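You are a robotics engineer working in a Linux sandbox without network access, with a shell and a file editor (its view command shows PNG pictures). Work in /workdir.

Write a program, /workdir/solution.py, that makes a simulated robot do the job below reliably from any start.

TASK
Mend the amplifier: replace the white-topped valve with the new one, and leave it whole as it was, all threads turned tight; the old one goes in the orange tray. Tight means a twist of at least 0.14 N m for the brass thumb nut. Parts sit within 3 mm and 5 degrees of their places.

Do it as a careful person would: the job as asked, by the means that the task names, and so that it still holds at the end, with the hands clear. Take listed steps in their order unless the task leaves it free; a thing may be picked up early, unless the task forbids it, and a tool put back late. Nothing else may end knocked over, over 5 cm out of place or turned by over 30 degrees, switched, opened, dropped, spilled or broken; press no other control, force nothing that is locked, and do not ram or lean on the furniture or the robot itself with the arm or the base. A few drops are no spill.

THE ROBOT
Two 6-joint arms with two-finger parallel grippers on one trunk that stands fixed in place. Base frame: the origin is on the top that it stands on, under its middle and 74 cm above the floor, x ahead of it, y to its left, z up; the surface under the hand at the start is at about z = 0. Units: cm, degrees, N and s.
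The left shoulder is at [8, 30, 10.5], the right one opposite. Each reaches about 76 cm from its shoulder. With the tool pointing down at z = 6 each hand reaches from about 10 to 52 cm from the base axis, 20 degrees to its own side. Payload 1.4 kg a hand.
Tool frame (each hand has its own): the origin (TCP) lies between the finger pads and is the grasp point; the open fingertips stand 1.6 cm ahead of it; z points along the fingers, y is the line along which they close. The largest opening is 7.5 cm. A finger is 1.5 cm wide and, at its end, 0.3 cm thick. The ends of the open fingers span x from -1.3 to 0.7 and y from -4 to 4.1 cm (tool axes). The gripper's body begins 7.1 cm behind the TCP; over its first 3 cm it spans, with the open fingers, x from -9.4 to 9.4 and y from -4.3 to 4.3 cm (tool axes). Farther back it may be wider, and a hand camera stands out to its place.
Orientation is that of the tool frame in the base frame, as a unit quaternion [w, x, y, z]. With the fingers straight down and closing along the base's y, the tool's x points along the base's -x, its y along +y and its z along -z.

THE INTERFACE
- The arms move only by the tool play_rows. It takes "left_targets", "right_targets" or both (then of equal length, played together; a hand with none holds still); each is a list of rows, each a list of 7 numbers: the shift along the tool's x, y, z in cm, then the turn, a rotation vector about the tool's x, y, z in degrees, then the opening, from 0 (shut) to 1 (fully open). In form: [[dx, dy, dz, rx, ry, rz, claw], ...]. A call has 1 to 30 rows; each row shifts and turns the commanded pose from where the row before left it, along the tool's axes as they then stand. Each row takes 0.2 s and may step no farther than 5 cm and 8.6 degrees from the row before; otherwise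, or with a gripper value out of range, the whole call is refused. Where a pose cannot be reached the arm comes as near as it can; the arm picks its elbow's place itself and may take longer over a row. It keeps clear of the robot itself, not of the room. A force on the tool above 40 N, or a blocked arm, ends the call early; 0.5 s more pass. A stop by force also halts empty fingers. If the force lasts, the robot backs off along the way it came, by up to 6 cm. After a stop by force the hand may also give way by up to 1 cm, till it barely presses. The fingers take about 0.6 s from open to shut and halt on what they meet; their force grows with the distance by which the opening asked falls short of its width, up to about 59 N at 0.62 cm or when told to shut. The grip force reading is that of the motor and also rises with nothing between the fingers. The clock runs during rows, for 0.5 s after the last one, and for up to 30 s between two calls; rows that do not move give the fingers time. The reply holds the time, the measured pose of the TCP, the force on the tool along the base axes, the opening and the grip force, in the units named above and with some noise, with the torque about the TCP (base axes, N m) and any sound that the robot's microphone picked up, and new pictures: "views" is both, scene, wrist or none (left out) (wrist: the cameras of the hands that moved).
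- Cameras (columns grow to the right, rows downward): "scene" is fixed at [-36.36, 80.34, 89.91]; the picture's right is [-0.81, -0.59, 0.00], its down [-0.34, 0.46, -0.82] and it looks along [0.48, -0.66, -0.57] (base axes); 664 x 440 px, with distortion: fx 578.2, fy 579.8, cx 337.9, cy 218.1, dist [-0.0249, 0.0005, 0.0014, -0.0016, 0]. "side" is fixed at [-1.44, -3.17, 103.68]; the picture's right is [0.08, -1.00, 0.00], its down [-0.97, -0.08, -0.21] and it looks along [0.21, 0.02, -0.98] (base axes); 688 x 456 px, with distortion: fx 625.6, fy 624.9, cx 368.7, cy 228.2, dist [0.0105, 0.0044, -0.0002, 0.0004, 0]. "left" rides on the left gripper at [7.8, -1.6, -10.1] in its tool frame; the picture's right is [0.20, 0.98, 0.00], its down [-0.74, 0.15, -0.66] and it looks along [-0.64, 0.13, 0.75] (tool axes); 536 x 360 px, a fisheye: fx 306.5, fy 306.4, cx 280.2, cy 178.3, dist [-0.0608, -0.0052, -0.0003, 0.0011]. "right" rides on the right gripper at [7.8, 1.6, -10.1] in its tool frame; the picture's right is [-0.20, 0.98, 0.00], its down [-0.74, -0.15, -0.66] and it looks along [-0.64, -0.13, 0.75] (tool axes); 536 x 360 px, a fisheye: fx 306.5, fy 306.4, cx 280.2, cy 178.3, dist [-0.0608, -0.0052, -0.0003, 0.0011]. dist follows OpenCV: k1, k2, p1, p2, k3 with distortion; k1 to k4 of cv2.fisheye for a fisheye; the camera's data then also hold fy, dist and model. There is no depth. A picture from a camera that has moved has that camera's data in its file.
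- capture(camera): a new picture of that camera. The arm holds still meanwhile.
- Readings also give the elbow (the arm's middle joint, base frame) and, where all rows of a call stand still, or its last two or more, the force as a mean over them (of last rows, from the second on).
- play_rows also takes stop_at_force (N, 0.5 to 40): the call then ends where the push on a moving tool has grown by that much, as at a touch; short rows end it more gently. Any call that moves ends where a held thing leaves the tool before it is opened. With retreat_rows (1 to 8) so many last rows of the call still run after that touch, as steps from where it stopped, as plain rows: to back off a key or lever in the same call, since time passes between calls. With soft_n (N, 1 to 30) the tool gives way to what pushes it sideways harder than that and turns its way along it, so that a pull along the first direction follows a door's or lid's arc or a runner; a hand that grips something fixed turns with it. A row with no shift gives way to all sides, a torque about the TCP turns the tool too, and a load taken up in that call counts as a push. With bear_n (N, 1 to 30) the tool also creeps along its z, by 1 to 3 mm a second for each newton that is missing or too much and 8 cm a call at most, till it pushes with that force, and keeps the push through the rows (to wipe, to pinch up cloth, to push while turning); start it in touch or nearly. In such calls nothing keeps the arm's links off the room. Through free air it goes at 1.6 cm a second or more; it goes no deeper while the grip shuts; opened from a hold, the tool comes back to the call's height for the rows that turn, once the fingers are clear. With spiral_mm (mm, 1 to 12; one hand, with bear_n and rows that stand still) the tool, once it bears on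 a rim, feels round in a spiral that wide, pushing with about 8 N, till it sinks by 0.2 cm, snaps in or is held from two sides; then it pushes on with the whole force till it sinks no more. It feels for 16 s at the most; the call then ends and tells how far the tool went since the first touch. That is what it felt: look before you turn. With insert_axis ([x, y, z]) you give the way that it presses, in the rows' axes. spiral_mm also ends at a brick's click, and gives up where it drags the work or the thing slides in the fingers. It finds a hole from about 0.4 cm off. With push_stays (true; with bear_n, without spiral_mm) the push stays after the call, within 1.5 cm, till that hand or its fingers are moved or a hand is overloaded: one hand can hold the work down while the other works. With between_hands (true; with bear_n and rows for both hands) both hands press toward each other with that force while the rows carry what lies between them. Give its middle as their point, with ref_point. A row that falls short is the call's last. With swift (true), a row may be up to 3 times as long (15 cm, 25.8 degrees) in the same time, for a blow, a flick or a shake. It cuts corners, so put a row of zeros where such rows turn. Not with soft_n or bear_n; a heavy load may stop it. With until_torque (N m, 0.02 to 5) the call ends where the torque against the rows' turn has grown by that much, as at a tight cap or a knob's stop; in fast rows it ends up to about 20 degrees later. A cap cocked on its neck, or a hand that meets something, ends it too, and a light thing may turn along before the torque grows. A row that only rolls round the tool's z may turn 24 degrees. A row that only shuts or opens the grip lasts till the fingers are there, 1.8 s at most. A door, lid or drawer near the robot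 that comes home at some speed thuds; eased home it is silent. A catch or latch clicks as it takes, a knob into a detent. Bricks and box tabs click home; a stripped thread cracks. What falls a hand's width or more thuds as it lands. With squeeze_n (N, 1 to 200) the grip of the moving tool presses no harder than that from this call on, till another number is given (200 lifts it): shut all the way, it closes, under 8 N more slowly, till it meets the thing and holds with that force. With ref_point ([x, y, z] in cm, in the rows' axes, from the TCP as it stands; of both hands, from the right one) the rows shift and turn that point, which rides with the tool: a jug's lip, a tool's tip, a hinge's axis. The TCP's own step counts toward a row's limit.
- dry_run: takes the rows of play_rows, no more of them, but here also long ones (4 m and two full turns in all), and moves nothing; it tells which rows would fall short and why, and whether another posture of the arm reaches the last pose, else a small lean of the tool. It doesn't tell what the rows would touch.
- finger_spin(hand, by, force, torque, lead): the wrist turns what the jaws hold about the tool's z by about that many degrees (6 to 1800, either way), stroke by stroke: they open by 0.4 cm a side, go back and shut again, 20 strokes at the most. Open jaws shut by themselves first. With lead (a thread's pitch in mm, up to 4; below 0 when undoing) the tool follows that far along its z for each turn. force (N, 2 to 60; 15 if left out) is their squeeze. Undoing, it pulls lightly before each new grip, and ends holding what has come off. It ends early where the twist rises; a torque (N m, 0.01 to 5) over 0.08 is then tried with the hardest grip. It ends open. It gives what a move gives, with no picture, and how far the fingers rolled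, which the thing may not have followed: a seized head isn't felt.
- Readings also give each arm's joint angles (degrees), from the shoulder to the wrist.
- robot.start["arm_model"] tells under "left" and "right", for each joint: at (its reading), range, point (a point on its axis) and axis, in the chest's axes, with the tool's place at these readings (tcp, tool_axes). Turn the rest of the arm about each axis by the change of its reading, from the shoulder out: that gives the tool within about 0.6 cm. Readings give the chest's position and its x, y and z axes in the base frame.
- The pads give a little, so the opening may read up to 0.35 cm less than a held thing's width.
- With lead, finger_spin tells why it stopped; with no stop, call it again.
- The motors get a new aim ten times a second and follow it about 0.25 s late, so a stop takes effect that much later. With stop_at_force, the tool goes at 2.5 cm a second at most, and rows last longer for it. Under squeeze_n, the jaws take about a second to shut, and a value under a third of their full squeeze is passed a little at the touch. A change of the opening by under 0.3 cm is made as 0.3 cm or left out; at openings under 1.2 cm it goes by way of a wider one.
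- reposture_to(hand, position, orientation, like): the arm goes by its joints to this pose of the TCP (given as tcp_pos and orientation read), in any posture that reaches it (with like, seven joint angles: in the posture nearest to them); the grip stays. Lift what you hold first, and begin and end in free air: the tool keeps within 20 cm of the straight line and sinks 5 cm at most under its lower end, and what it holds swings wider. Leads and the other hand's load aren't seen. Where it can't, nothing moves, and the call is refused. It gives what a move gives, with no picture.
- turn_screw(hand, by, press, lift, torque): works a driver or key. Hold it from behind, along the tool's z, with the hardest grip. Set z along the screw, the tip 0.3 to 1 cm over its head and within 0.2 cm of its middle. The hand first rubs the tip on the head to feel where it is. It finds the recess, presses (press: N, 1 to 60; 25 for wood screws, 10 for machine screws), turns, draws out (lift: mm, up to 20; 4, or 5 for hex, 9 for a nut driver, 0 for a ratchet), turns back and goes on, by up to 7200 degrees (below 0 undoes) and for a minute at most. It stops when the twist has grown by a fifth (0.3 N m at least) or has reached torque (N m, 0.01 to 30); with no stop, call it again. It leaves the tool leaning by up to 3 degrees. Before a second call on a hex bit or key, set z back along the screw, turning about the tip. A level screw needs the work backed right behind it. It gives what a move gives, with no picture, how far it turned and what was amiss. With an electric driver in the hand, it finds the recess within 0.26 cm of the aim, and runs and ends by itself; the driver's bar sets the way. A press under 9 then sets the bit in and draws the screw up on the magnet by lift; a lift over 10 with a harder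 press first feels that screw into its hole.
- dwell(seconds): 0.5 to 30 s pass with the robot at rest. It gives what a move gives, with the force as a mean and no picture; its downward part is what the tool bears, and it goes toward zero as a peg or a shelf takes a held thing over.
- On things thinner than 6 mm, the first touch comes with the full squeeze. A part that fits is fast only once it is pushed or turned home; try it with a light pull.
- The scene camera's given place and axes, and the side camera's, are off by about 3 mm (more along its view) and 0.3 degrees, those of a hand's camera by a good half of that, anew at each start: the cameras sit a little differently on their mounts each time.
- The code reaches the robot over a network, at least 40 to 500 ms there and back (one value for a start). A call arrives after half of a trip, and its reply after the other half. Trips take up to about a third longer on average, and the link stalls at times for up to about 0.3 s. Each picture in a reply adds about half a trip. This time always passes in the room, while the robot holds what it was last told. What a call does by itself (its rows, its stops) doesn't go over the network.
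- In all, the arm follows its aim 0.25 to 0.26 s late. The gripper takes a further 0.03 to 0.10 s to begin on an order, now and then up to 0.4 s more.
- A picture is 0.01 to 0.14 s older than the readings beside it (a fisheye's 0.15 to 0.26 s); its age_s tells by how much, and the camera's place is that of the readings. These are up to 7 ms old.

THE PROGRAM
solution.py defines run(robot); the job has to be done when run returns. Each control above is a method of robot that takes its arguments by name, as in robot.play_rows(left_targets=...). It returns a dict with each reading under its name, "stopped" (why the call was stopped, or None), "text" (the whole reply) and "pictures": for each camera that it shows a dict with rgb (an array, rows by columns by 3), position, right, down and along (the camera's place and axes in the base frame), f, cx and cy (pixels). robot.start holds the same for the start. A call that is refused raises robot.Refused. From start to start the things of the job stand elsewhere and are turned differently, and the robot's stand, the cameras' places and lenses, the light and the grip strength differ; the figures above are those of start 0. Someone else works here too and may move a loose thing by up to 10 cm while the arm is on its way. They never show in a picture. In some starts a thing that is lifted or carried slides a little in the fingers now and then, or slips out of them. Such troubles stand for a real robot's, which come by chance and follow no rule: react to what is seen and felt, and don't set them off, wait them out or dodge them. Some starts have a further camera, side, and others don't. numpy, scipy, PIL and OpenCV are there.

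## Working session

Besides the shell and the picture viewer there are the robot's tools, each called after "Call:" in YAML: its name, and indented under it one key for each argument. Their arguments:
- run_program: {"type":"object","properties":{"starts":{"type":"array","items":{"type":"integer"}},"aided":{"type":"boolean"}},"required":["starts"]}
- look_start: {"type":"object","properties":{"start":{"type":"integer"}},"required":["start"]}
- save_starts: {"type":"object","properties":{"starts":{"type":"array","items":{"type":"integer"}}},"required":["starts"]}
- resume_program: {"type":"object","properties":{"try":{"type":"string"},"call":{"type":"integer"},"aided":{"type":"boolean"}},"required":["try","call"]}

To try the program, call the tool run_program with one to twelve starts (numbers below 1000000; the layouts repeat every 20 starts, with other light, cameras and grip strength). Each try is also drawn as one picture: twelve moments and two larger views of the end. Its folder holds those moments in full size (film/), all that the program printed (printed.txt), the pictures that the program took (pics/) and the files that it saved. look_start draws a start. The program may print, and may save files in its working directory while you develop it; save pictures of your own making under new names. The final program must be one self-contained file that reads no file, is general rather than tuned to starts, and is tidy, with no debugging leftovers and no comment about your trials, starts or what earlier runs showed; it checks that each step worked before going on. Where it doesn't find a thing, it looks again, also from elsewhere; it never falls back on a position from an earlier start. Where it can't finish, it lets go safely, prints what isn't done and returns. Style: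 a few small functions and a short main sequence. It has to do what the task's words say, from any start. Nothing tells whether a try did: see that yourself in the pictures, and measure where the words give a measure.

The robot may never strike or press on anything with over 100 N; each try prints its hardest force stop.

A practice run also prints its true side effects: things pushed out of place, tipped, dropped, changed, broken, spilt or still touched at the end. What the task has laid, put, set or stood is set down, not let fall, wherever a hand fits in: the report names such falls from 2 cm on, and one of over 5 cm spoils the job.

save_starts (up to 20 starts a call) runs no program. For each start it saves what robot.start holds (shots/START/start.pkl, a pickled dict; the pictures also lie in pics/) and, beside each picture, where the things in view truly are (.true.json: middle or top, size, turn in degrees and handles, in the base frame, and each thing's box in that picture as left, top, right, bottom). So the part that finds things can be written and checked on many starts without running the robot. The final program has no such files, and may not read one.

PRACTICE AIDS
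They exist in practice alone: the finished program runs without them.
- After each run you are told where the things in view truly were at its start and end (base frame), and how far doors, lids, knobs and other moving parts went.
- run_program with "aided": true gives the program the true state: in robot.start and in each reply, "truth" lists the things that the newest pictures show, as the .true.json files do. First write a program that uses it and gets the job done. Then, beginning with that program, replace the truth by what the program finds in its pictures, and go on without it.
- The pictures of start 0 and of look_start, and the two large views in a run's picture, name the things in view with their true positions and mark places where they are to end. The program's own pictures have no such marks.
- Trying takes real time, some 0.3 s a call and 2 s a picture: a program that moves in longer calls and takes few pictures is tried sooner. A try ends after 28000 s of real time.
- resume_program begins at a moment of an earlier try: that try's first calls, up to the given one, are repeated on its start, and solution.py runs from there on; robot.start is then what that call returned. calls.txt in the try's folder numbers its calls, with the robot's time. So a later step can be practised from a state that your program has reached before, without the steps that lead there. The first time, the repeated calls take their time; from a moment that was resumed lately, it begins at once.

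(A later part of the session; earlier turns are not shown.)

```bash
cd /workdir; cat src/k_job.py; cat src/h_find.py
```

```text
# ---------------------------------------------------------------- the job

def take_off(world, thing):
    if thing in world.nuts and thing.parent is world.amplifier:
        unscrew(world, thing)
    park(world, thing, thing.middle())


def pick_out_old_valve(world):
    view = look_at(world, world.valves[1].middle(), 26, world.amplifier.pose()[:3, 1] * 0.5 - UP)
    if world.amplifier not in world.match(view, world.assembly()):
        raise Failed("the amplifier is not where it was")
    brightness = [np.median(view.probe(view.tones, apply(valve.pose(), rod(0.8, 7.6, 8.8)))[0][:, 0]) for valve in world.valves]
    P("tops", brightness)  # DEV
    if max(brightness) < np.median(brightness) + 0.1:
        raise Failed("no valve has a white top")
    world.old = world.valves[np.argmax(brightness)]
    for valve in world.valves:
        valve.solids = valve_solids("white" if valve is world.old else "getter")


def put_in_tray(world, valve):
    def places():
        return world.tray.pose() @ [laid(valve, turned(yaw) @ pose(r=(0, -slope, 0)) @ valve.rests[0] @ turned(roll), TRAY_FLOOR)
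                                    for yaw in (-110, -90, -70, 70, 90, 110) for slope in SLOPES for roll in AROUND]

    def liking(goals, grips):
        return -3 * goals[..., 2, 2]

    if valve.parent is not world.tray:
        arm, place = bring(world, valve, places(), valve.grips, liking)
        place = inv(world.tray.pose()) @ place
        carry(arm, world.tray.pose() @ place)
        world.confirm(arm, world.tray)
        set_down(arm, world.tray.pose() @ place)
        find_again(world, valve)
        if valve.parent is not world.tray:
            raise Failed("the old valve did not stay in the tray")


def plug_in(world, valve):
    def liking(goals, grips):
        return steep(goals, grips) - abs(grips[:, 1, 0])

    seat = valve.seat = world.old.seat
    grips = grips_at(UP * 7.3, range(-45, 46, 15), (10, 16, 22, 28))
    arm, _ = bring(world, valve, world.amplifier.pose() @ [seat], grips, liking)
    lower_onto(arm, seat, PIN_LENGTH, PIN_LENGTH - 0.17)
    for force in range(4, 34, 4):
        arm.press(holding(arm, world.amplifier.pose() @ seat), valve.relative()[:3, 3], -force)
        if misfit(arm, valve, seat)[2, 3] < 0.2:
            break
    arm.press(holding(arm, world.amplifier.pose() @ seat), valve.relative()[:3, 3], -force - 3)
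    arm.press(arm.tool(), PAD, 0)
    leave_seated(arm, seat)


def put_guard_on(world, guard):
    seat = guard.seat
    arm, _ = bring(world, guard, world.amplifier.pose() @ [seat], guard.grips, steep)
    lower_onto(arm, seat, STUD_Z - GUARD_Z + 0.2, 1.1)
    arm.slide(holding(arm, world.amplifier.pose() @ raised(seat, -0.1)), 0.2)
    leave_seated(arm, seat)


def put_nut_on(world, nut):
    seat = raised(nut.seat, THREAD)
    if nut.parent is not world.amplifier:
        arm, goal = bring(world, nut, world.amplifier.pose() @ seat @ [turned(yaw) for yaw in AROUND], UPRIGHT_GRIPS, steep)
        seat = inv(world.amplifier.pose()) @ goal
        lower_onto(arm, seat, STUD_Z - GUARD_Z - THREAD, 0.25)
        leave_seated(arm, seat)
    tighten(world, nut)


def withdraw(world):
    """Get the hands clear after a mishap. A thing that is still between the fingers stays there."""
    for arm in sorted(world.arms, key=lambda arm: bool(arm.held)):
        if not arm.held and not arm.opening:
            arm.jaws(min(OPEN, arm.read("gripper_width") + GAP))
        arm.retreat()


def find_again(world, thing):
    if thing is world.amplifier:
        find_amplifier(world)
    elif thing.parent in world.arms or thing.parent is world.amplifier and still_seated(world, thing):
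        return
    elif thing is world.old and white_in_tray(world):
        thing.put(raised(turned(90), TRAY_FLOOR) @ thing.rests[0], parent=world.tray)
    else:
        locate(world, thing)


def check_places(world, suspects):
    """Look again for the suspects and for each thing through which the fixed cameras now see the table."""
    views = [world.view(camera) for camera in world.cameras]
    for thing in (thing for thing in world.placed() if not thing.parent):
        inner = apply(thing.pose(), [solid.centre for solid in thing.solids if solid.hard and solid.seen])
        if any(np.mean(np.prod(view.probe(bare_table(view), inner), 0)) > 0.3 for view in views):
            suspects = [thing, *suspects]
    for thing in world.things:
        if thing in suspects:
            find_again(world, thing)


def persist(world, step, *things):
    """Do a step, and after a mishap do it again from where the things then are."""
    for attempt in range(6):
        P("=====", step.__name__, attempt, "t", world.reading["time"], "call", NCALL[0])  # DEV
        try:
            if attempt:
                withdraw(world)
            check_places(world, [world.amplifier, *things] + [world.tray] * (step is put_in_tray) if attempt else [])
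            return step(world, *things)
        except (Failed, world.robot.Refused) as error:
            P("MISHAP", error, [(f.name, f.lineno) for f in traceback.extract_tb(error.__traceback__)][1:])  # DEV
            trouble = error
    raise Failed(f"{step.__name__.replace('_', ' ')}: {trouble}")


def mend(world):
    wake(world)
    persist(world, look_round)
    for thing in (*world.nuts, world.guard):
        persist(world, take_off, thing)
    persist(world, pick_out_old_valve)
    persist(world, put_in_tray, world.old)
    persist(world, plug_in, world.new)
    persist(world, put_guard_on, world.guard)
    for nut in world.nuts:
        persist(world, put_nut_on, nut)


def stand_back(world):
    """Lay down whatever is still in a hand and draw both hands back."""
    for arm in world.arms:
        if arm.held:
            park(world, arm.held, arm.held.middle())
    withdraw(world)


def run(robot):
    world = World(robot)
    try:
        mend(world)
        print("The new valve is in, the guard is on, both nuts are tight and the old valve lies in the tray.")
    except (Failed, robot.Refused) as error:
        print(f"The amplifier is not mended; stopped at {error}.")
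    with contextlib.suppress(Failed):
        persist(world, stand_back)
# ---------------------------------------------------------------- finding things

SPOTS = np.array([(36, 22, 0), (20, 20, 0), (40, 4, 0), (20, -20, 0), (36, -22, 0), (40, -4, 0), (10, 0, 0),
                  (28, 38, 0), (28, -38, 0), (54, 30, 0), (54, -30, 0)])


def viewpoint(arm, target, distance, direction, count=15000):
    """The best posture for looking at a point from about this distance and direction, and a score for it."""
    world, eyes = arm.world, random_poses(arm.world.rng, count)
    spot, far = unit(world.rng.uniform((-0.17, -0.33, 1), (0.17, -0.17, 1), (count, 3))), world.rng.uniform(1, 1.5, count)
    along = np.einsum("nij,nj->ni", eyes[:, :3, :3], spot)
    eyes[:, :3, 3] = target - along * far[:, None] * distance
    T = eyes @ inv(arm.camera.relative())
    q = np.nan_to_num(arm.solve(T))
    score = 5 * along @ unit(direction) - 2 * far - norm(q - arm.joints) / 600 - 9 * (arm.chain.room(q) < 6)
    k = np.argsort(-score)[:700]
    sight = world.distance(target - along[k, None] * np.arange(7, distance, 2)[:, None], clutter=False).min(1)
    cramped = (arm.margin(T[k], OPEN) < 2.5) | (apply(T[k], arm.bulk(OPEN)[:, :3])[..., 2].min(1) < 8.5)
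    score = score[k] + np.minimum(sight, 3) / 2 - 9 * cramped
    return q[k[score.argmax()]], score.max()


def look_at(world, target, distance, direction=-UP, arms=None):
    """A view of a point with the camera of a free hand, or the nearest to it that can be had."""
    choices = [(*viewpoint(arm, target, distance, direction), arm) for arm in arms or world.arms if not arm.held]
    posture, score, arm = max(choices, key=lambda choice: choice[1])
    P("  viewpoint", arm.side, target, "%.1f" % score)  # DEV
    if score > 0:
        world.other(arm).travel(REST)
        arm.opening = OPEN
        arm.travel(posture)
    return world.view(arm.camera)


def survey(world, spots, fixed=True):
    """Views of the table by the fixed cameras and from above some spots, for finding things in them."""
    views = []
    for view in itertools.chain(map(world.view, world.cameras * fixed), (look_at(world, spot, 32) for spot in spots)):
        world.match(view, world.assembly())
        view.depth = depth_image(view, world.scene())
        views.append(view)
        world.chart([view])
    return views


def size_up(world, point):
    """Look at a point from all round, to learn how much room there is beside it."""
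    for yaw in range(0, 360, 60):
        world.chart([look_at(world, point, 32, turned(yaw)[:3, 0] * 0.6 - UP)])


def try_pose(thing, stills, T, doubt):
    """Fit a thing from a rough pose to views, each with its scene. Returns a score, the pose and the doubt."""
    for much in (1.3, 0.5, 0.3):
        thing.put(T)
        thing.loosen(doubt * much, pose(thing.middle()))
        for view, _ in stills:
            view.camera.put(view.eye, [0.1, 0.1, 0.1, 0.3, 0.3, 0.3])
        shares, lengths = np.transpose([fit(view, [thing], [thing, *scene], thing.belief)[0] for view, scene in stills])
        T = thing.pose()
    sunk = apply(T, thing.corners())[:, 2].min() < -0.7
    taken = any(norm(other.middle() - thing.middle()) < 2 for other in stills[0][1])
    bore = np.mean([bore_score(view, thing) - 0.3 for view, _ in stills]) if thing.name == "thumb nut" else 0
    return shares @ lengths / np.sum(lengths + 10) + 0.25 * bore - 0.06 * doubt[2] - (sunk or taken), T, doubt


def recognise(world, views, thing, poses, askew=False):
    """Put the thing at the best fitting of some rough poses, which it may also be lying askew of.

    The views are taken one by one. Returns whether they bear it out.
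    """
    thing.put(poses[0])
    twin, stills, trials = thing.twin(Belief()), [], [(0, T, FLAT) for T in poses]
    if askew:
        trials += [(0, raised(T, 1) @ pose(r=tilt), ASKEW) for T in poses[:2] for tilt in itertools.product((-20, 0, 20), (-6, 6), [0])]
    thing.local = None
    for view in views:
        stills.append((copy.copy(view), [other.twin(Belief()) for other in world.scene() if other is not thing]))
        stills[-1][0].camera = view.camera.twin(twin.belief)
        trials = [try_pose(twin, stills, T, doubt) for _, T, doubt in trials]
        score, T, doubt = max(trials, key=lambda trial: trial[0])
        P("recognise", thing.name, np.array([t[0] for t in trials]), T[:3, 3], "lean %.0f" % lean(T))  # DEV
        if score < 0.3:
            return False
        thing.put(T)
    if score < (0.36 if thing is world.amplifier else 0.45):
        return False
    thing.loosen(doubt * 0.3, pose(thing.middle()))
    world.match(view, [thing])
    world.chart([view])
    return True


def identify(world, thing, views):
    """Take close looks at the likely places of a thing until it is found. One that was handled may also lie askew or on its seat."""
    places, directions, handled = [place @ thing.rests for place in candidates(views, thing)], [-UP], thing.seat is not None
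    if handled:
        places.append(world.amplifier.pose() @ thing.seat @ [pose(), pose(UP * THREAD), *thing.rests])
    if handled or thing.keyed:
        directions = [turned(yaw)[:3, 0] * 0.8 - UP for yaw in world.rng.uniform(0, 360) + np.arange(3) * 120]
    for poses in places:
        close = (look_at(world, apply(poses[0], thing.corners().mean(0)), 19 + norm(np.ptp(thing.corners(), axis=0)) / 2, way) for way in directions)
        looks = [[view] for view in views] if thing is world.amplifier else [close]
        if any(recognise(world, look, thing, poses, handled and not thing.round) for look in looks):
            return True
    thing.local = None
    return False


def find_roll(world, valve):
    """Find how a lying valve is turned about its axis, from three views of its pins."""
    scores, scene = np.zeros(60), [valve, *world.hands]
    for side in (-0.35, 0, 0.35):
        axis, tips = valve.pose()[:3, 2:].T
        view = look_at(world, tips, 22, 0.6 * axis + side * np.cross(UP, axis) - UP)
        world.doubt(valve, 5)
        if not world.match(view, [valve]):
            raise Failed(f"the {valve.name} is not where it was")
        local, saved = valve.relative(), world.belief.save()
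        for k in range(60):
            valve.put(local @ turned(6 * k))
            world.doubt(valve, 3)
            fit(view, [valve], scene, world.belief)
            scores[k] += roll_score(view, valve, scene)
            world.belief.restore(saved)
        valve.put(local)
        P("roll", sorted(((round(v), 6 * k) for k, v in enumerate(scores) if v >= max(scores[k - 1], scores[k - 59])), reverse=True)[:4], (inv(valve.pose()) @ view.eye)[:3, 3])  # DEV
    if scores.max() < 0:
        raise Failed(f"the pins of the {valve.name} are not to be seen")
    valve.put(local @ turned(6 * scores.argmax()), [0, 0, 0, 0, 0, 4])
    world.doubt(valve, 5)


def locate(world, thing):
    """Look for a thing on the table, first round where it was last."""
    last = pose(SPOTS[6]) if thing.local is None else thing.pose()
    spots = [last[:3, 3] * [1, 1, 0], *sorted(SPOTS, key=lambda spot: norm(spot - last[:3, 3]))]
    thing.local, thing.parent, views = None, None, []
    for part in (spots[:1], spots[1:4], spots[4:]):
        views += survey(world, part, fixed=not views)
        if identify(world, thing, views):
            if thing is world.guard and thing.pose()[:3, 0] @ last[:3, 0] < 0:
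                thing.put(thing.pose() @ turned(180), FLAT * 0.2)
            return
    raise Failed(f"the {thing.name} is nowhere to be seen")


def still_seated(world, thing):
    """Whether a look from one of two sides shows the thing in its place on the amplifier."""
    ways = world.amplifier.pose()[:3, 1] * [[0.6], [-0.6]] - UP
    return any(thing in world.match(look_at(world, thing.middle(), 23, way), world.assembly()) for way in ways)


def white_in_tray(world):
    """Whether a look into the tray shows the white top of the old valve."""
    view = look_at(world, world.tray.middle(), 27)
    world.doubt(world.tray, 10)
    if not world.match(view, [world.tray]):
        raise Failed("the tray is not where it was")
    inside = apply(world.tray.pose(), np.mgrid[-3.5:3.6:0.25, -5.5:5.6:0.25, 2.5:3].reshape(3, -1).T)
    brightness, redness, _, depth = view.probe(np.dstack([view.tones, depth_image(view, world.hands)]), inside)[0].T
    area = np.sum((redness < 0.2) & (brightness > np.median(brightness)) & (depth > 20)) * 0.25 ** 2
    P("white area", area)  # DEV
    return area > 2.5


def find_amplifier(world):
    """Find the amplifier with the fixed cameras, swinging the arms aside where they hide it."""
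    parts = {thing: thing.relative() for thing in world.assembly()[1:]}
    for swing in (0, -30, 25):
        for thing in (world.amplifier, *parts):
            thing.local = None
        for arm in world.arms:
            arm.travel(REST + np.eye(6)[0] * swing)
        if identify(world, world.amplifier, survey(world, [])):
            for thing, place in parts.items():
                thing.put(place, FLAT * 0.02, world.amplifier)
            return
    raise Failed("the amplifier is nowhere to be seen")


def calibrate(world, arm):
    """Learn the errors of an arm from views of the amplifier."""
    inward = -np.sign(arm.chain.points[0, 1])
    views = ((0.5, 0.5 * inward, -1), (0, 0, -1), (-0.4, 0.5 * inward, -1))
    found = [world.match(look_at(world, world.amplifier.middle(), 29, direction, [arm]), world.assembly()) for direction in views]
    if sum(world.amplifier in seen for seen in found) < 2:
        raise Failed(f"the {arm.side} camera does not see the amplifier")


def look_round(world):
    find_amplifier(world)
    for part in (world.guard, *world.nuts, *world.valves):
        part.put(part.seat, FLAT * 0.025 * (not part.keyed), world.amplifier)
    for arm in world.arms[::-1]:
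        calibrate(world, arm)
    views = survey(world, SPOTS[:6])
    identify(world, world.holder, views)
    for thing in (world.new, world.tray):
        if not identify(world, thing, views):
            locate(world, thing)


def wake(world):
    """Learn the cameras' colours and mounts from the first pictures, and draw the hands back and up."""
    for camera in world.cameras + [arm.camera for arm in world.arms]:
        picture = world.robot.start["pictures"][camera.name]
        camera.cast = colour_cast(world.view(camera, picture))
        if camera.parent:
            world.match(world.view(camera, picture), [camera.parent.hand])
        else:
            world.heights = carve(world.heights, world.view(camera, picture))
    for arm in world.arms:
        arm.slide(pose((-8, 0, 2)) @ arm.tool(), 2)
        arm.travel(REST)
```

```bash
cd /workdir; cat src/e_arm.py src/g_world.py
```

```text
OPEN = 7.5
FRICTION = np.array([0.3, 0.45, 0.5, 0.45, 0.5, 0.3])
STIFFNESS = np.array([1.45, 1.45, 1.45, 0.155, 0.155, 0.14])
PLAY = np.full(6, 0.15)
REST = np.array([15.0, -20.0, 75.0, 75.0, 90.0, 0.0])
MAST = np.array([(0, 0, 2, 5.4), (0, 0, 7.5, 4.8)] + [(0.5 - 0.36 * h, 0, 7.3 + h, 3.2) for h in range(4, 50, 3)])
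PLINTH = np.array([(4, y, -5, 7.5) for y in range(-24, 25, 4)])


def tool_pose(reading, side):
    return pose(reading[side + "_tcp_pos"], Rotation.from_quat(np.roll(reading[side + "_orientation"], -1)).as_matrix())


def camera_pose(picture):
    axes = np.transpose([picture["right"], picture["down"], picture["along"]])
    return pose(picture["position"], Rotation.from_matrix(axes).as_matrix())


def gaps(a, a_radii, b, b_radii):
    """The least gap between two sets of balls."""
    squares = np.sum(a * a, -1)[..., None] + np.sum(b * b, -1)[..., None, :] - 2 * a @ np.swapaxes(b, -1, -2)
    return (np.sqrt(np.abs(squares)) - a_radii[:, None] - b_radii).min((-1, -2))


class Arm:
    """An arm with its hand and camera. Poses are true ones; joint angles are as the motors read them."""

    def __init__(self, world, side):
        start, belief = world.robot.start, world.belief
        self.world, self.side, self.chain = world, side, Chain(start, side)
        self.offset, self.play = belief.add(np.array([1.2, 1.2, 1.2, 2, 2, 2])), belief.add(PLAY)
        self.foot, self.camera, self.hand = (Thing(name, [], belief) for name in ("foot", side, "hand"))
        self.foot.put(pose(self.chain.points[0]), [0.7, 0.7, 0.5, 0.4, 0.4, 0.1])
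        self.camera.put(inv(tool_pose(start, side)) @ camera_pose(start["pictures"][side]), np.full(6, 0.18), self)
        self.hand.put(np.eye(4), parent=self)
        self.command, self.bias, self.opening = tool_pose(start, side), np.zeros(6), OPEN
        self.aim = self.joints = self.chain.solve(self.command)
        self.held, self.adrift = None, False
        self.update()

    def read(self, name):
        return np.asarray(self.world.reading[f"{self.side}_{name}"], float)

    def update(self):
        """Take in a new reading; what was known of the joints' play fades as they move."""
        before, self.joints = self.joints, self.chain.solve(tool_pose(self.world.reading, self.side))
        self.world.belief.forget(self.play, PLAY, 0.95 * np.exp(-np.abs(self.joints - before).max() / 40))
        self.world.belief.loosen(self.offset, 0.004 * np.sqrt(np.abs(self.joints - before)))
        self.hand.solids = hand_solids(round(float(self.read("gripper_width")), 1))

    def check_hold(self):
        if self.held and self.read("gripper_width") < self.held.width - 0.8:
            thing, self.held, self.adrift = self.held, None, True
            thing.move_to(None, FLAT)
            raise Failed(f"the {thing.name} slipped out of the fingers")

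    def blocks(self):
        return [*self.offset, *self.play, *self.foot.block]

    def pose(self, x=None):
        return self.tool(x=x)

    def tool(self, q=None, x=None):
        x = self.world.belief.mean if x is None else x
        q = self.joints if q is None else q
        return self.foot.pose(x) @ inv(self.foot.local) @ self.chain.tool(q + x[self.offset] + x[self.play])

    def solve(self, T):
        x = self.world.belief.mean
        return self.chain.solve(self.foot.local @ inv(self.foot.pose()) @ T) - x[self.offset] - x[self.play]

    def bulk(self, width=None):
        return hand_balls(self.read("gripper_width") if width is None else width, self.camera.local[1, 3])

    def limbs(self, q=None):
        return np.column_stack(self.chain.balls(self.joints if q is None else q))

    def filled(self, q=None):
        """Balls that fill this arm and its hand; the fingers come first."""
        return np.vstack([np.c_[apply(self.tool(q), self.bulk()[:, :3]), self.bulk()[:, 3] + 0.6], self.limbs(q)])

    def clearance(self, q, balls, ignore, other, table=1):
        """For each posture the least gap from the hand (these balls) and the forearm to the room and the robot."""
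        hand, radii = apply(self.tool(q), balls[:, :3]), balls[:, 3]
        limbs, sizes = self.chain.balls(q)
        moving, fixed = (np.concatenate([hand, limbs[:, 9:]], 1), np.r_[radii, sizes[9:]]), np.vstack([MAST, PLINTH, other])
        return np.minimum.reduce([(self.world.distance(moving[0], ignore) - moving[1]).min(1),
                                  (moving[0][..., 2] - moving[1]).min(1) * table,
                                  gaps(hand, radii, limbs[:, :7], sizes[:7]), gaps(*moving, fixed[:, :3], fixed[:, 3])])

    def margin(self, T, width=None, ignore=(), other=None):
        """For tool poses: the clearance, negative out of reach. The other arm is at rest, or else fills the given balls."""
        other = self.world.other(self).filled(REST) if other is None else other
        q = self.solve(np.reshape(T, (-1, 4, 4)))
        margin = np.minimum(self.chain.room(q) - 1.5, 30) / 2
        reached = np.flatnonzero(margin > 0)
        for some in (reached[k:k + 1000] for k in range(0, len(reached), 1000)):
            margin[some] = np.minimum(margin[some] + 0.2, self.clearance(q[some], self.bulk(width), ignore, other, table=4))
        return margin.reshape(np.shape(T)[:-2])

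    def route(self, goal, wanted):
        """Postures that lead to the goal, keeping the wanted clearance away from the ends (RRT-connect)."""
        start, rng = self.joints, np.random.default_rng(0)
        ends, balls, load = np.array([start, goal]), self.bulk(max(self.opening, self.read("gripper_width"))), self.held
        if load:
            balls = np.vstack([balls, np.c_[apply(load.relative(), load.balls[:, :3]), load.balls[:, 3]]])
        clearance = functools.partial(self.clearance, balls=balls, ignore=[load], other=self.world.other(self).filled())
        slack = clearance(ends) - 0.1

        def free(a, b):
            q = np.linspace(a, b, int(np.abs(b - a).max() / 1.5) + 2)
            needed = np.minimum(wanted, (slack + 0.03 * wanted * np.abs(q[:, None] - ends).max(-1)).min(1))
            return all((clearance(q[k::4]) >= needed[k::4]).all() for k in range(min(4, len(q))))

        def upwards(path):
            new = self.solve(raised(self.tool(path[-1]), 2.5))
            rises = len(path) < 6 and self.chain.room(new) > 0 and norm(new - path[-1]) < 25 and free(path[-1], new)
            return [path] + (upwards(path + [new]) if rises else [])

        trees = [upwards([start]), upwards([goal])]
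        for k in range(1200):
            tree, other = trees[k % 2], trees[1 - k % 2]
            path = tree[rng.integers(len(tree))]
            if k:
                step = rng.normal(size=6) * [12, 8, 8, 10, 12, 20] + (REST - path[-1]) * [0, 0.4, 0.6, 0.3, 0.3, 0]
                new = np.clip(path[-1] + step * rng.uniform(0.1, 1.3), self.chain.low + 2, self.chain.high - 2)
                if abs(new[4] - 90) > 70 or not free(path[-1], new):
                    continue
                path = path + [new]
                tree.append(path)
            back = min(other, key=lambda p: norm(p[-1] - path[-1]) * rng.uniform(1, 1.5))
            if free(path[-1], back[-1]):
                path = (path + back[::-1])[::1 - 2 * (k % 2)]
                short = [0]
                while short[-1] < len(path) - 1:
                    i = short[-1]
                    short.append(next(j for j in range(len(path) - 1, i, -1) if j == i + 1 or free(path[i], path[j])))
                return [path[i] for i in short]
        return None

    def run_rows(self, postures, **options):
        """Send postures as rows, ahead of each joint by its friction. Returns False if the robot ended them early."""
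        self.regain_command()
        last, commands = self.joints, []
        ahead = self.chain.solve(self.command) - self.bias - last
        for q in postures:
            ahead = np.clip(ahead + 4 * (q - last), -FRICTION, FRICTION)
            commands.append(q + self.bias + ahead)
            self.aim = last = q
        poses = self.chain.tool(np.clip(commands, self.chain.low, self.chain.high))
        poses = np.vstack([between(a, b, 4.9, 25 if "swift" in options else 8.55) for a, b in zip([self.command, *poses], poses)])
        for first in range(0, len(poses), 30):
            part = poses[first:first + 30]
            steps = inv(np.array([self.command, *part[:-1]])) @ part
            rows = np.c_[steps[:, :3, 3], rotvec(steps), np.full(len(steps), self.opening / OPEN)]
            reply = self.world.call("play_rows", **{self.side + "_targets": rows.tolist()}, **options)
            self.command = part[-1]
            if reply["stopped"] or "out of reach" in reply["text"]:
                self.aim, self.adrift = self.joints, True
                return False
        return True

    def regain_command(self):
        """After a stop the robot's commanded pose is unknown: set it to the measured one."""
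        if self.adrift:
            self.command = tool_pose(self.world.reading, self.side)
            with contextlib.suppress(self.world.robot.Refused):
                self.world.call("reposture_to", hand=self.side, position=self.read("tcp_pos").tolist(),
                                orientation=self.read("orientation").tolist(), like=self.read("joint angles").tolist())
                self.adrift = False

    def travel(self, goal):
        """Go to a posture on a way that is clear of everything."""
        if np.abs(goal - self.joints).max() < 1:
            return
        path = self.route(goal, 2.0) or self.route(goal, 0.8) or self.route(goal, 0.4)
        if path is None:
            raise Failed(f"no free way for the {self.side} arm")
        dense = np.vstack([np.linspace(a, b, 60) for a, b in zip(path, path[1:])])
        steps = inv(self.tool(dense[:-1])) @ self.tool(dense[1:])
        cost = np.r_[0, np.cumsum(np.maximum(norm(steps[:, :3, 3]) / 2.5, norm(rotvec(steps)) / 8) + 1e-6)]
        n = int(cost[-1]) + 3
        pace = np.cumsum(np.minimum(np.minimum(np.arange(n) + 1, n - np.arange(n)) / 3, 1))
        rows = np.transpose([np.interp(pace / pace[-1] * cost[-1], cost, joint) for joint in dense.T])
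        if not self.run_rows([*rows, goal]):
            raise Failed(f"the {self.side} arm was stopped on its way")

    def retreat(self):
        """Draw the hand out of a tight spot by the freest short way, then go to rest."""
        if np.abs(self.joints - REST).max() > 2:
            T = self.tool()
            ways = np.array([between(T, pose(way * 2.5) @ T @ pose(r=(0, -tilt, 0)), 0.51, 9)
                             for way in (UP, -T[:3, 2], T[:3, 0], -T[:3, 0]) for tilt in (0, 10, 20)])
            margins = np.minimum(self.margin(ways, ignore=[self.held], other=self.world.other(self).filled()), 2)
            self.run_rows(self.solve(ways[np.argmax(margins.sum(1) - 0.2 * np.arange(len(ways)))]))
            self.travel(REST)

    def slide(self, T, step=0.6, **options):
        """Move the tool straight to a pose."""
        postures = self.solve(between(self.tool(), T, step, 4))
        if self.chain.room(postures).min() < -2:
            raise Failed(f"the {self.side} arm does not reach")
        return self.run_rows(postures, **options)

    def settle(self, T, point=(0, 0, 1), within=0.08, tries=6):
        """Bring a point of the tool exactly to where it lies at a nearby pose, learning the joints' sag."""
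        for _ in range(tries):
            if not self.slide(T):
                raise Failed(f"the {self.side} arm was stopped")
            miss = apply(self.tool(), point) - apply(T, point)
            if norm(miss * [1, 1, 0.6]) < within:
                break
            self.bias = np.clip(self.bias + 0.5 * (self.aim - self.joints), -1.2, 1.2)
        return miss

    def levers(self, q, point):
        """How far (m) a point of the tool moves along the base axes for a radian of each joint."""
        q = q[..., None, :]
        return ((self.tool(q + np.eye(6) * 0.01) - self.tool(q)) @ [*point, 1])[..., :3] / np.radians(1)

    def side_force(self, T):
        """For tool poses: the sideways force that the soft joints add to each newton of a pull straight up."""
        levers = self.levers(np.nan_to_num(self.solve(T)), PAD)
        force = np.linalg.pinv(np.swapaxes(levers, -1, -2) / STIFFNESS @ levers)[..., 2]
        return norm(force[..., :2]) / force[..., 2]

    def press(self, T, point, force):
        """Aim at a pose and bear upwards with this force (N) at a point of the tool, allowing for the soft joints."""
        q = self.solve(T)
        return self.run_rows(np.linspace(self.aim, q + force * self.levers(q, point)[:, 2] / STIFFNESS, 4)[1:])

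    def jaws(self, opening, squeeze=200):
        self.opening = opening
        self.world.call("play_rows", **{self.side + "_targets": [[0] * 6 + [opening / OPEN]]}, squeeze_n=squeeze)
        return float(self.read("gripper_width"))


# ---------------------------------------------------------------- the room

PAD = np.array([-0.2, 0.0, 1.0])
AROUND = np.arange(0, 360, 15)
NUT_GRIP = np.array([0.0, 0.0, 0.95])
FLAT = np.array([1.0, 1.0, 0.0, 0.0, 0.0, 8.0])
ASKEW = np.array([1.0, 1.0, 1.0, 8.0, 8.0, 8.0])
IN_FINGERS = np.array([0.025, 0.01, 0.06, 0.3, 1.0, 0.7])


def grips_at(point, yaws, tilts):
    """Tool poses from above with the pads at a point, the camera towards each yaw and lowered by each tilt."""
    return np.array([pose(point, UP * yaw) @ upside_down(0) @ pose(r=(0, -tilt, 0)) @ pose(-PAD)
                     for tilt in tilts for yaw in yaws])


def upside_down(height):
    return pose(UP * height, (180, 0, 0))


def lying(radius, middle):
    """The pose of a round thing on its side."""
    return pose(UP * radius, (0, 90, 0)) @ pose(UP * -middle)


class World:
    """The robot, its last reading and what is known of the things around it.

    A thing has `rests`, the poses in which it can lie on the table. One that is handled also has a `seat` on the amplifier,
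    the `ends` at which it is fitted, `grips`, its `width` between the fingers, their `squeeze`, the `lift` that frees it
    and `balls` that fill it.
    """

    def __init__(self, robot):
        self.robot, self.reading, self.belief = robot, dict(robot.start), Belief()
        self.things, self.rng = [], np.random.default_rng(0)
        self.amplifier = self.add("amplifier", amplifier_solids(), rests=[pose((0, -3.2, 0))])
        self.tray = self.add("tray", tray_solids(), rests=[turned(angle) for angle in (0, 60, 120)])
        self.holder = self.add("valve holder", holder_solids(), rests=[pose()], round=True)
        along = np.vstack([grips_at((x, 0, abs(tilt) / 100 - 0.7), (0, 180), [tilt]) for x in (0, -6, 6) for tilt in range(-30, 31, 5)])
        self.guard = self.add("guard", guard_solids(), rests=[pose(UP * GUARD_DEPTH), upside_down(0)], seat=pose(UP * GUARD_Z),
                              width=5.2, squeeze=50, lift=3.3, ends=[(x, 0, 0) for x in STUDS],
                              grips=np.vstack([along, upside_down(-GUARD_DEPTH) @ along]),
                              balls=np.array([(x, y, -0.7, 0.7) for x in np.linspace(-10.5, 10.5, 15) for y in (-2, 2)]))
        nut = dict(rests=[pose(), upside_down(NUT_HEIGHT)] + [turned(a) @ lying(1.03, 0.8) for a in AROUND[::3]],
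                   width=2.1, squeeze=25, lift=1.9, ends=[UP * 0], round=True,
                   grips=np.vstack([grips_at(UP * z, AROUND, range(-180, 180, 9)) for z in (0.35, 0.95, 1.15)]),
                   balls=np.array([(0, 0, 0.75, 1.1)]))
        self.nuts = [self.add("thumb nut", nut_solids(), seat=pose((x, 0, GUARD_Z)), **nut) for x in STUDS]
        across = [grips_at(UP * z, AROUND, sign * np.arange(60, 140, 15)) for z in (2.2, 3, 5.2, 7.3) for sign in (-1, 1)]
        valve = dict(rests=[turned(a) @ lying(1.47, 5.2) for a in (0, 180)], width=2.9, squeeze=25, lift=3.6, ends=[UP * 0], keyed=True,
                     grips=np.vstack([grips_at(UP * 7.3, AROUND, range(4, 47, 6)), *across]),
                     balls=np.array([(0, 0, 0.9, 1)] + [(0, 0, z, 1.5) for z in (2.4, 3.8, 5.2, 6.7, 8.1)]))
        self.valves = [self.add("valve", valve_solids("glass"), seat=pose((x, 0, SEAT_Z), UP * -90), **valve) for x in SOCKETS]
        self.new, self.old = self.add("new valve", valve_solids("getter"), **valve), None
        self.arms = [Arm(self, "left"), Arm(self, "right")]
        self.hands = [arm.hand for arm in self.arms]
        self.cameras = [Thing(name, [], self.belief) for name in ("scene", "side") if name in robot.start["pictures"]]
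        for camera in self.cameras:
            camera.put(camera_pose(robot.start["pictures"][camera.name]), [0.25, 0.25, 0.5, 0.25, 0.25, 0.25])
        self.heights = np.full(GRID[::2, ::2, 0].shape, TALLEST)
        self.clutter = np.full((1, 1, 1), 50.0)

    def add(self, name, solids, **traits):
        self.things.append(Thing(name, solids, self.belief, **traits))
        return self.things[-1]

    def call(self, control, **arguments):
        reply = getattr(self.robot, control)(**arguments)
        self.reading.update(reply)
        for arm in self.arms:
            arm.update()
        self.trace(control, arguments, reply)  # DEV
        for arm in self.arms:
            arm.check_hold()
        return reply

    def other(self, arm):
        return self.arms[arm is self.arms[0]]

    def placed(self):
        return [thing for thing in self.things if thing.local is not None]

    def scene(self):
        return self.placed() + self.hands

    def assembly(self):
        return [thing for thing in self.placed() if self.amplifier in (thing, thing.parent)]

    def view(self, camera, picture=None):
        picture = picture or self.call("capture", camera=camera.name)["pictures"][camera.name]
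        balls = [arm.limbs() if camera is arm.camera else arm.filled()[20:] for arm in self.arms]
        return View(picture, camera, np.vstack([MAST, *balls]) * [1, 1, 1, 0.9])

    def needed(self, thing):
        """The share of its outline that a thing has to show: less if the fingers feel it, more for the guard's rows of like holes."""
        return 0.25 if thing.parent in self.arms else 0.72 if thing is self.guard and not thing.parent else 0.42

    def match(self, view, things):
        """Fit things to a view. Returns those that it shows, with the share of outline found; others change nothing."""
        things, saved = list(dict.fromkeys(things)), self.belief.save()
        while things:
            shares, lengths = np.transpose(fit(view, things, self.scene(), self.belief))
            self.note(view, things, shares, lengths)  # DEV
            surplus = shares + (lengths < 10) - [self.needed(thing) for thing in things]
            if surplus.min() > 0:
                view.eye = view.camera.pose()
                return {thing: share for thing, share, length in zip(things, shares, lengths) if length >= 10}
            self.belief.restore(saved)
            things.pop(surplus.argmin())
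        return {}

    def doubt(self, thing, much):
        """Allow for a thing having slid in the fingers or on the table."""
        if thing.parent in self.arms:
            thing.loosen(IN_FINGERS * much, thing.parent.tool() @ pose(PAD))
        else:
            (thing.parent or thing).loosen(FLAT * 0.04 * much, pose(thing.middle()))

    def confirm(self, arm, thing):
        """Look at a thing again, together with the amplifier. Returns all that was seen."""
        view, trials = self.view(arm.camera), []
        for loose in {self.amplifier, self.guard} & set(self.assembly()):
            loose.loosen(FLAT * 0.015)
        saved = self.belief.save()
        for much in (0.3, 9):
            self.belief.restore(saved)
            self.doubt(thing, much)
            seen = self.match(view, self.assembly() + [thing])
            trials.append((seen.get(thing, 0) - 0.015 * much, seen, self.belief.save()))
            if trials[0][0] > 0.85:
                break
        _, seen, saved = max(trials, key=lambda trial: trial[0])
        self.belief.restore(saved)
        if thing not in seen:
            raise Failed(f"the {thing.name} is not where it was")
        return seen

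    def chart(self, views):
        """Map all that is neither bare table nor a known thing as clutter."""
        for view in views:
            self.heights = carve(self.heights, view)
        self.heights[self.distance(GRID[::2, ::2] + UP * 1.5, clutter=False) < 1.5] = 0
        free = np.arange(45) >= ndimage.grey_opening(self.heights, 2)[..., None]
        self.clutter = ndimage.distance_transform_edt(free) - 0.5

    def distance(self, points, ignore=(), clutter=True):
        """How far points are from the things and the clutter."""
        flat = points.reshape(-1, 3)
        least = ndimage.map_coordinates(self.clutter, (flat - GRID[0, 0]).T, order=1, mode="nearest") + 50 * (not clutter)
        for thing in self.placed():
            if thing not in ignore:
                local = apply(inv(thing.pose()), flat)
                close = np.flatnonzero(np.einsum("ij,ij->i", local, local) < (norm(thing.corners()).max() + 7) ** 2)
                for solid in (s for s in thing.solids if s.hard and len(close)):
                    near = close[norm(local[close] - solid.centre) < solid.radius + 7]
                    least[near] = np.minimum(least[near], solid.distance(local[near]))
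        return least.reshape(points.shape[:-1])
```

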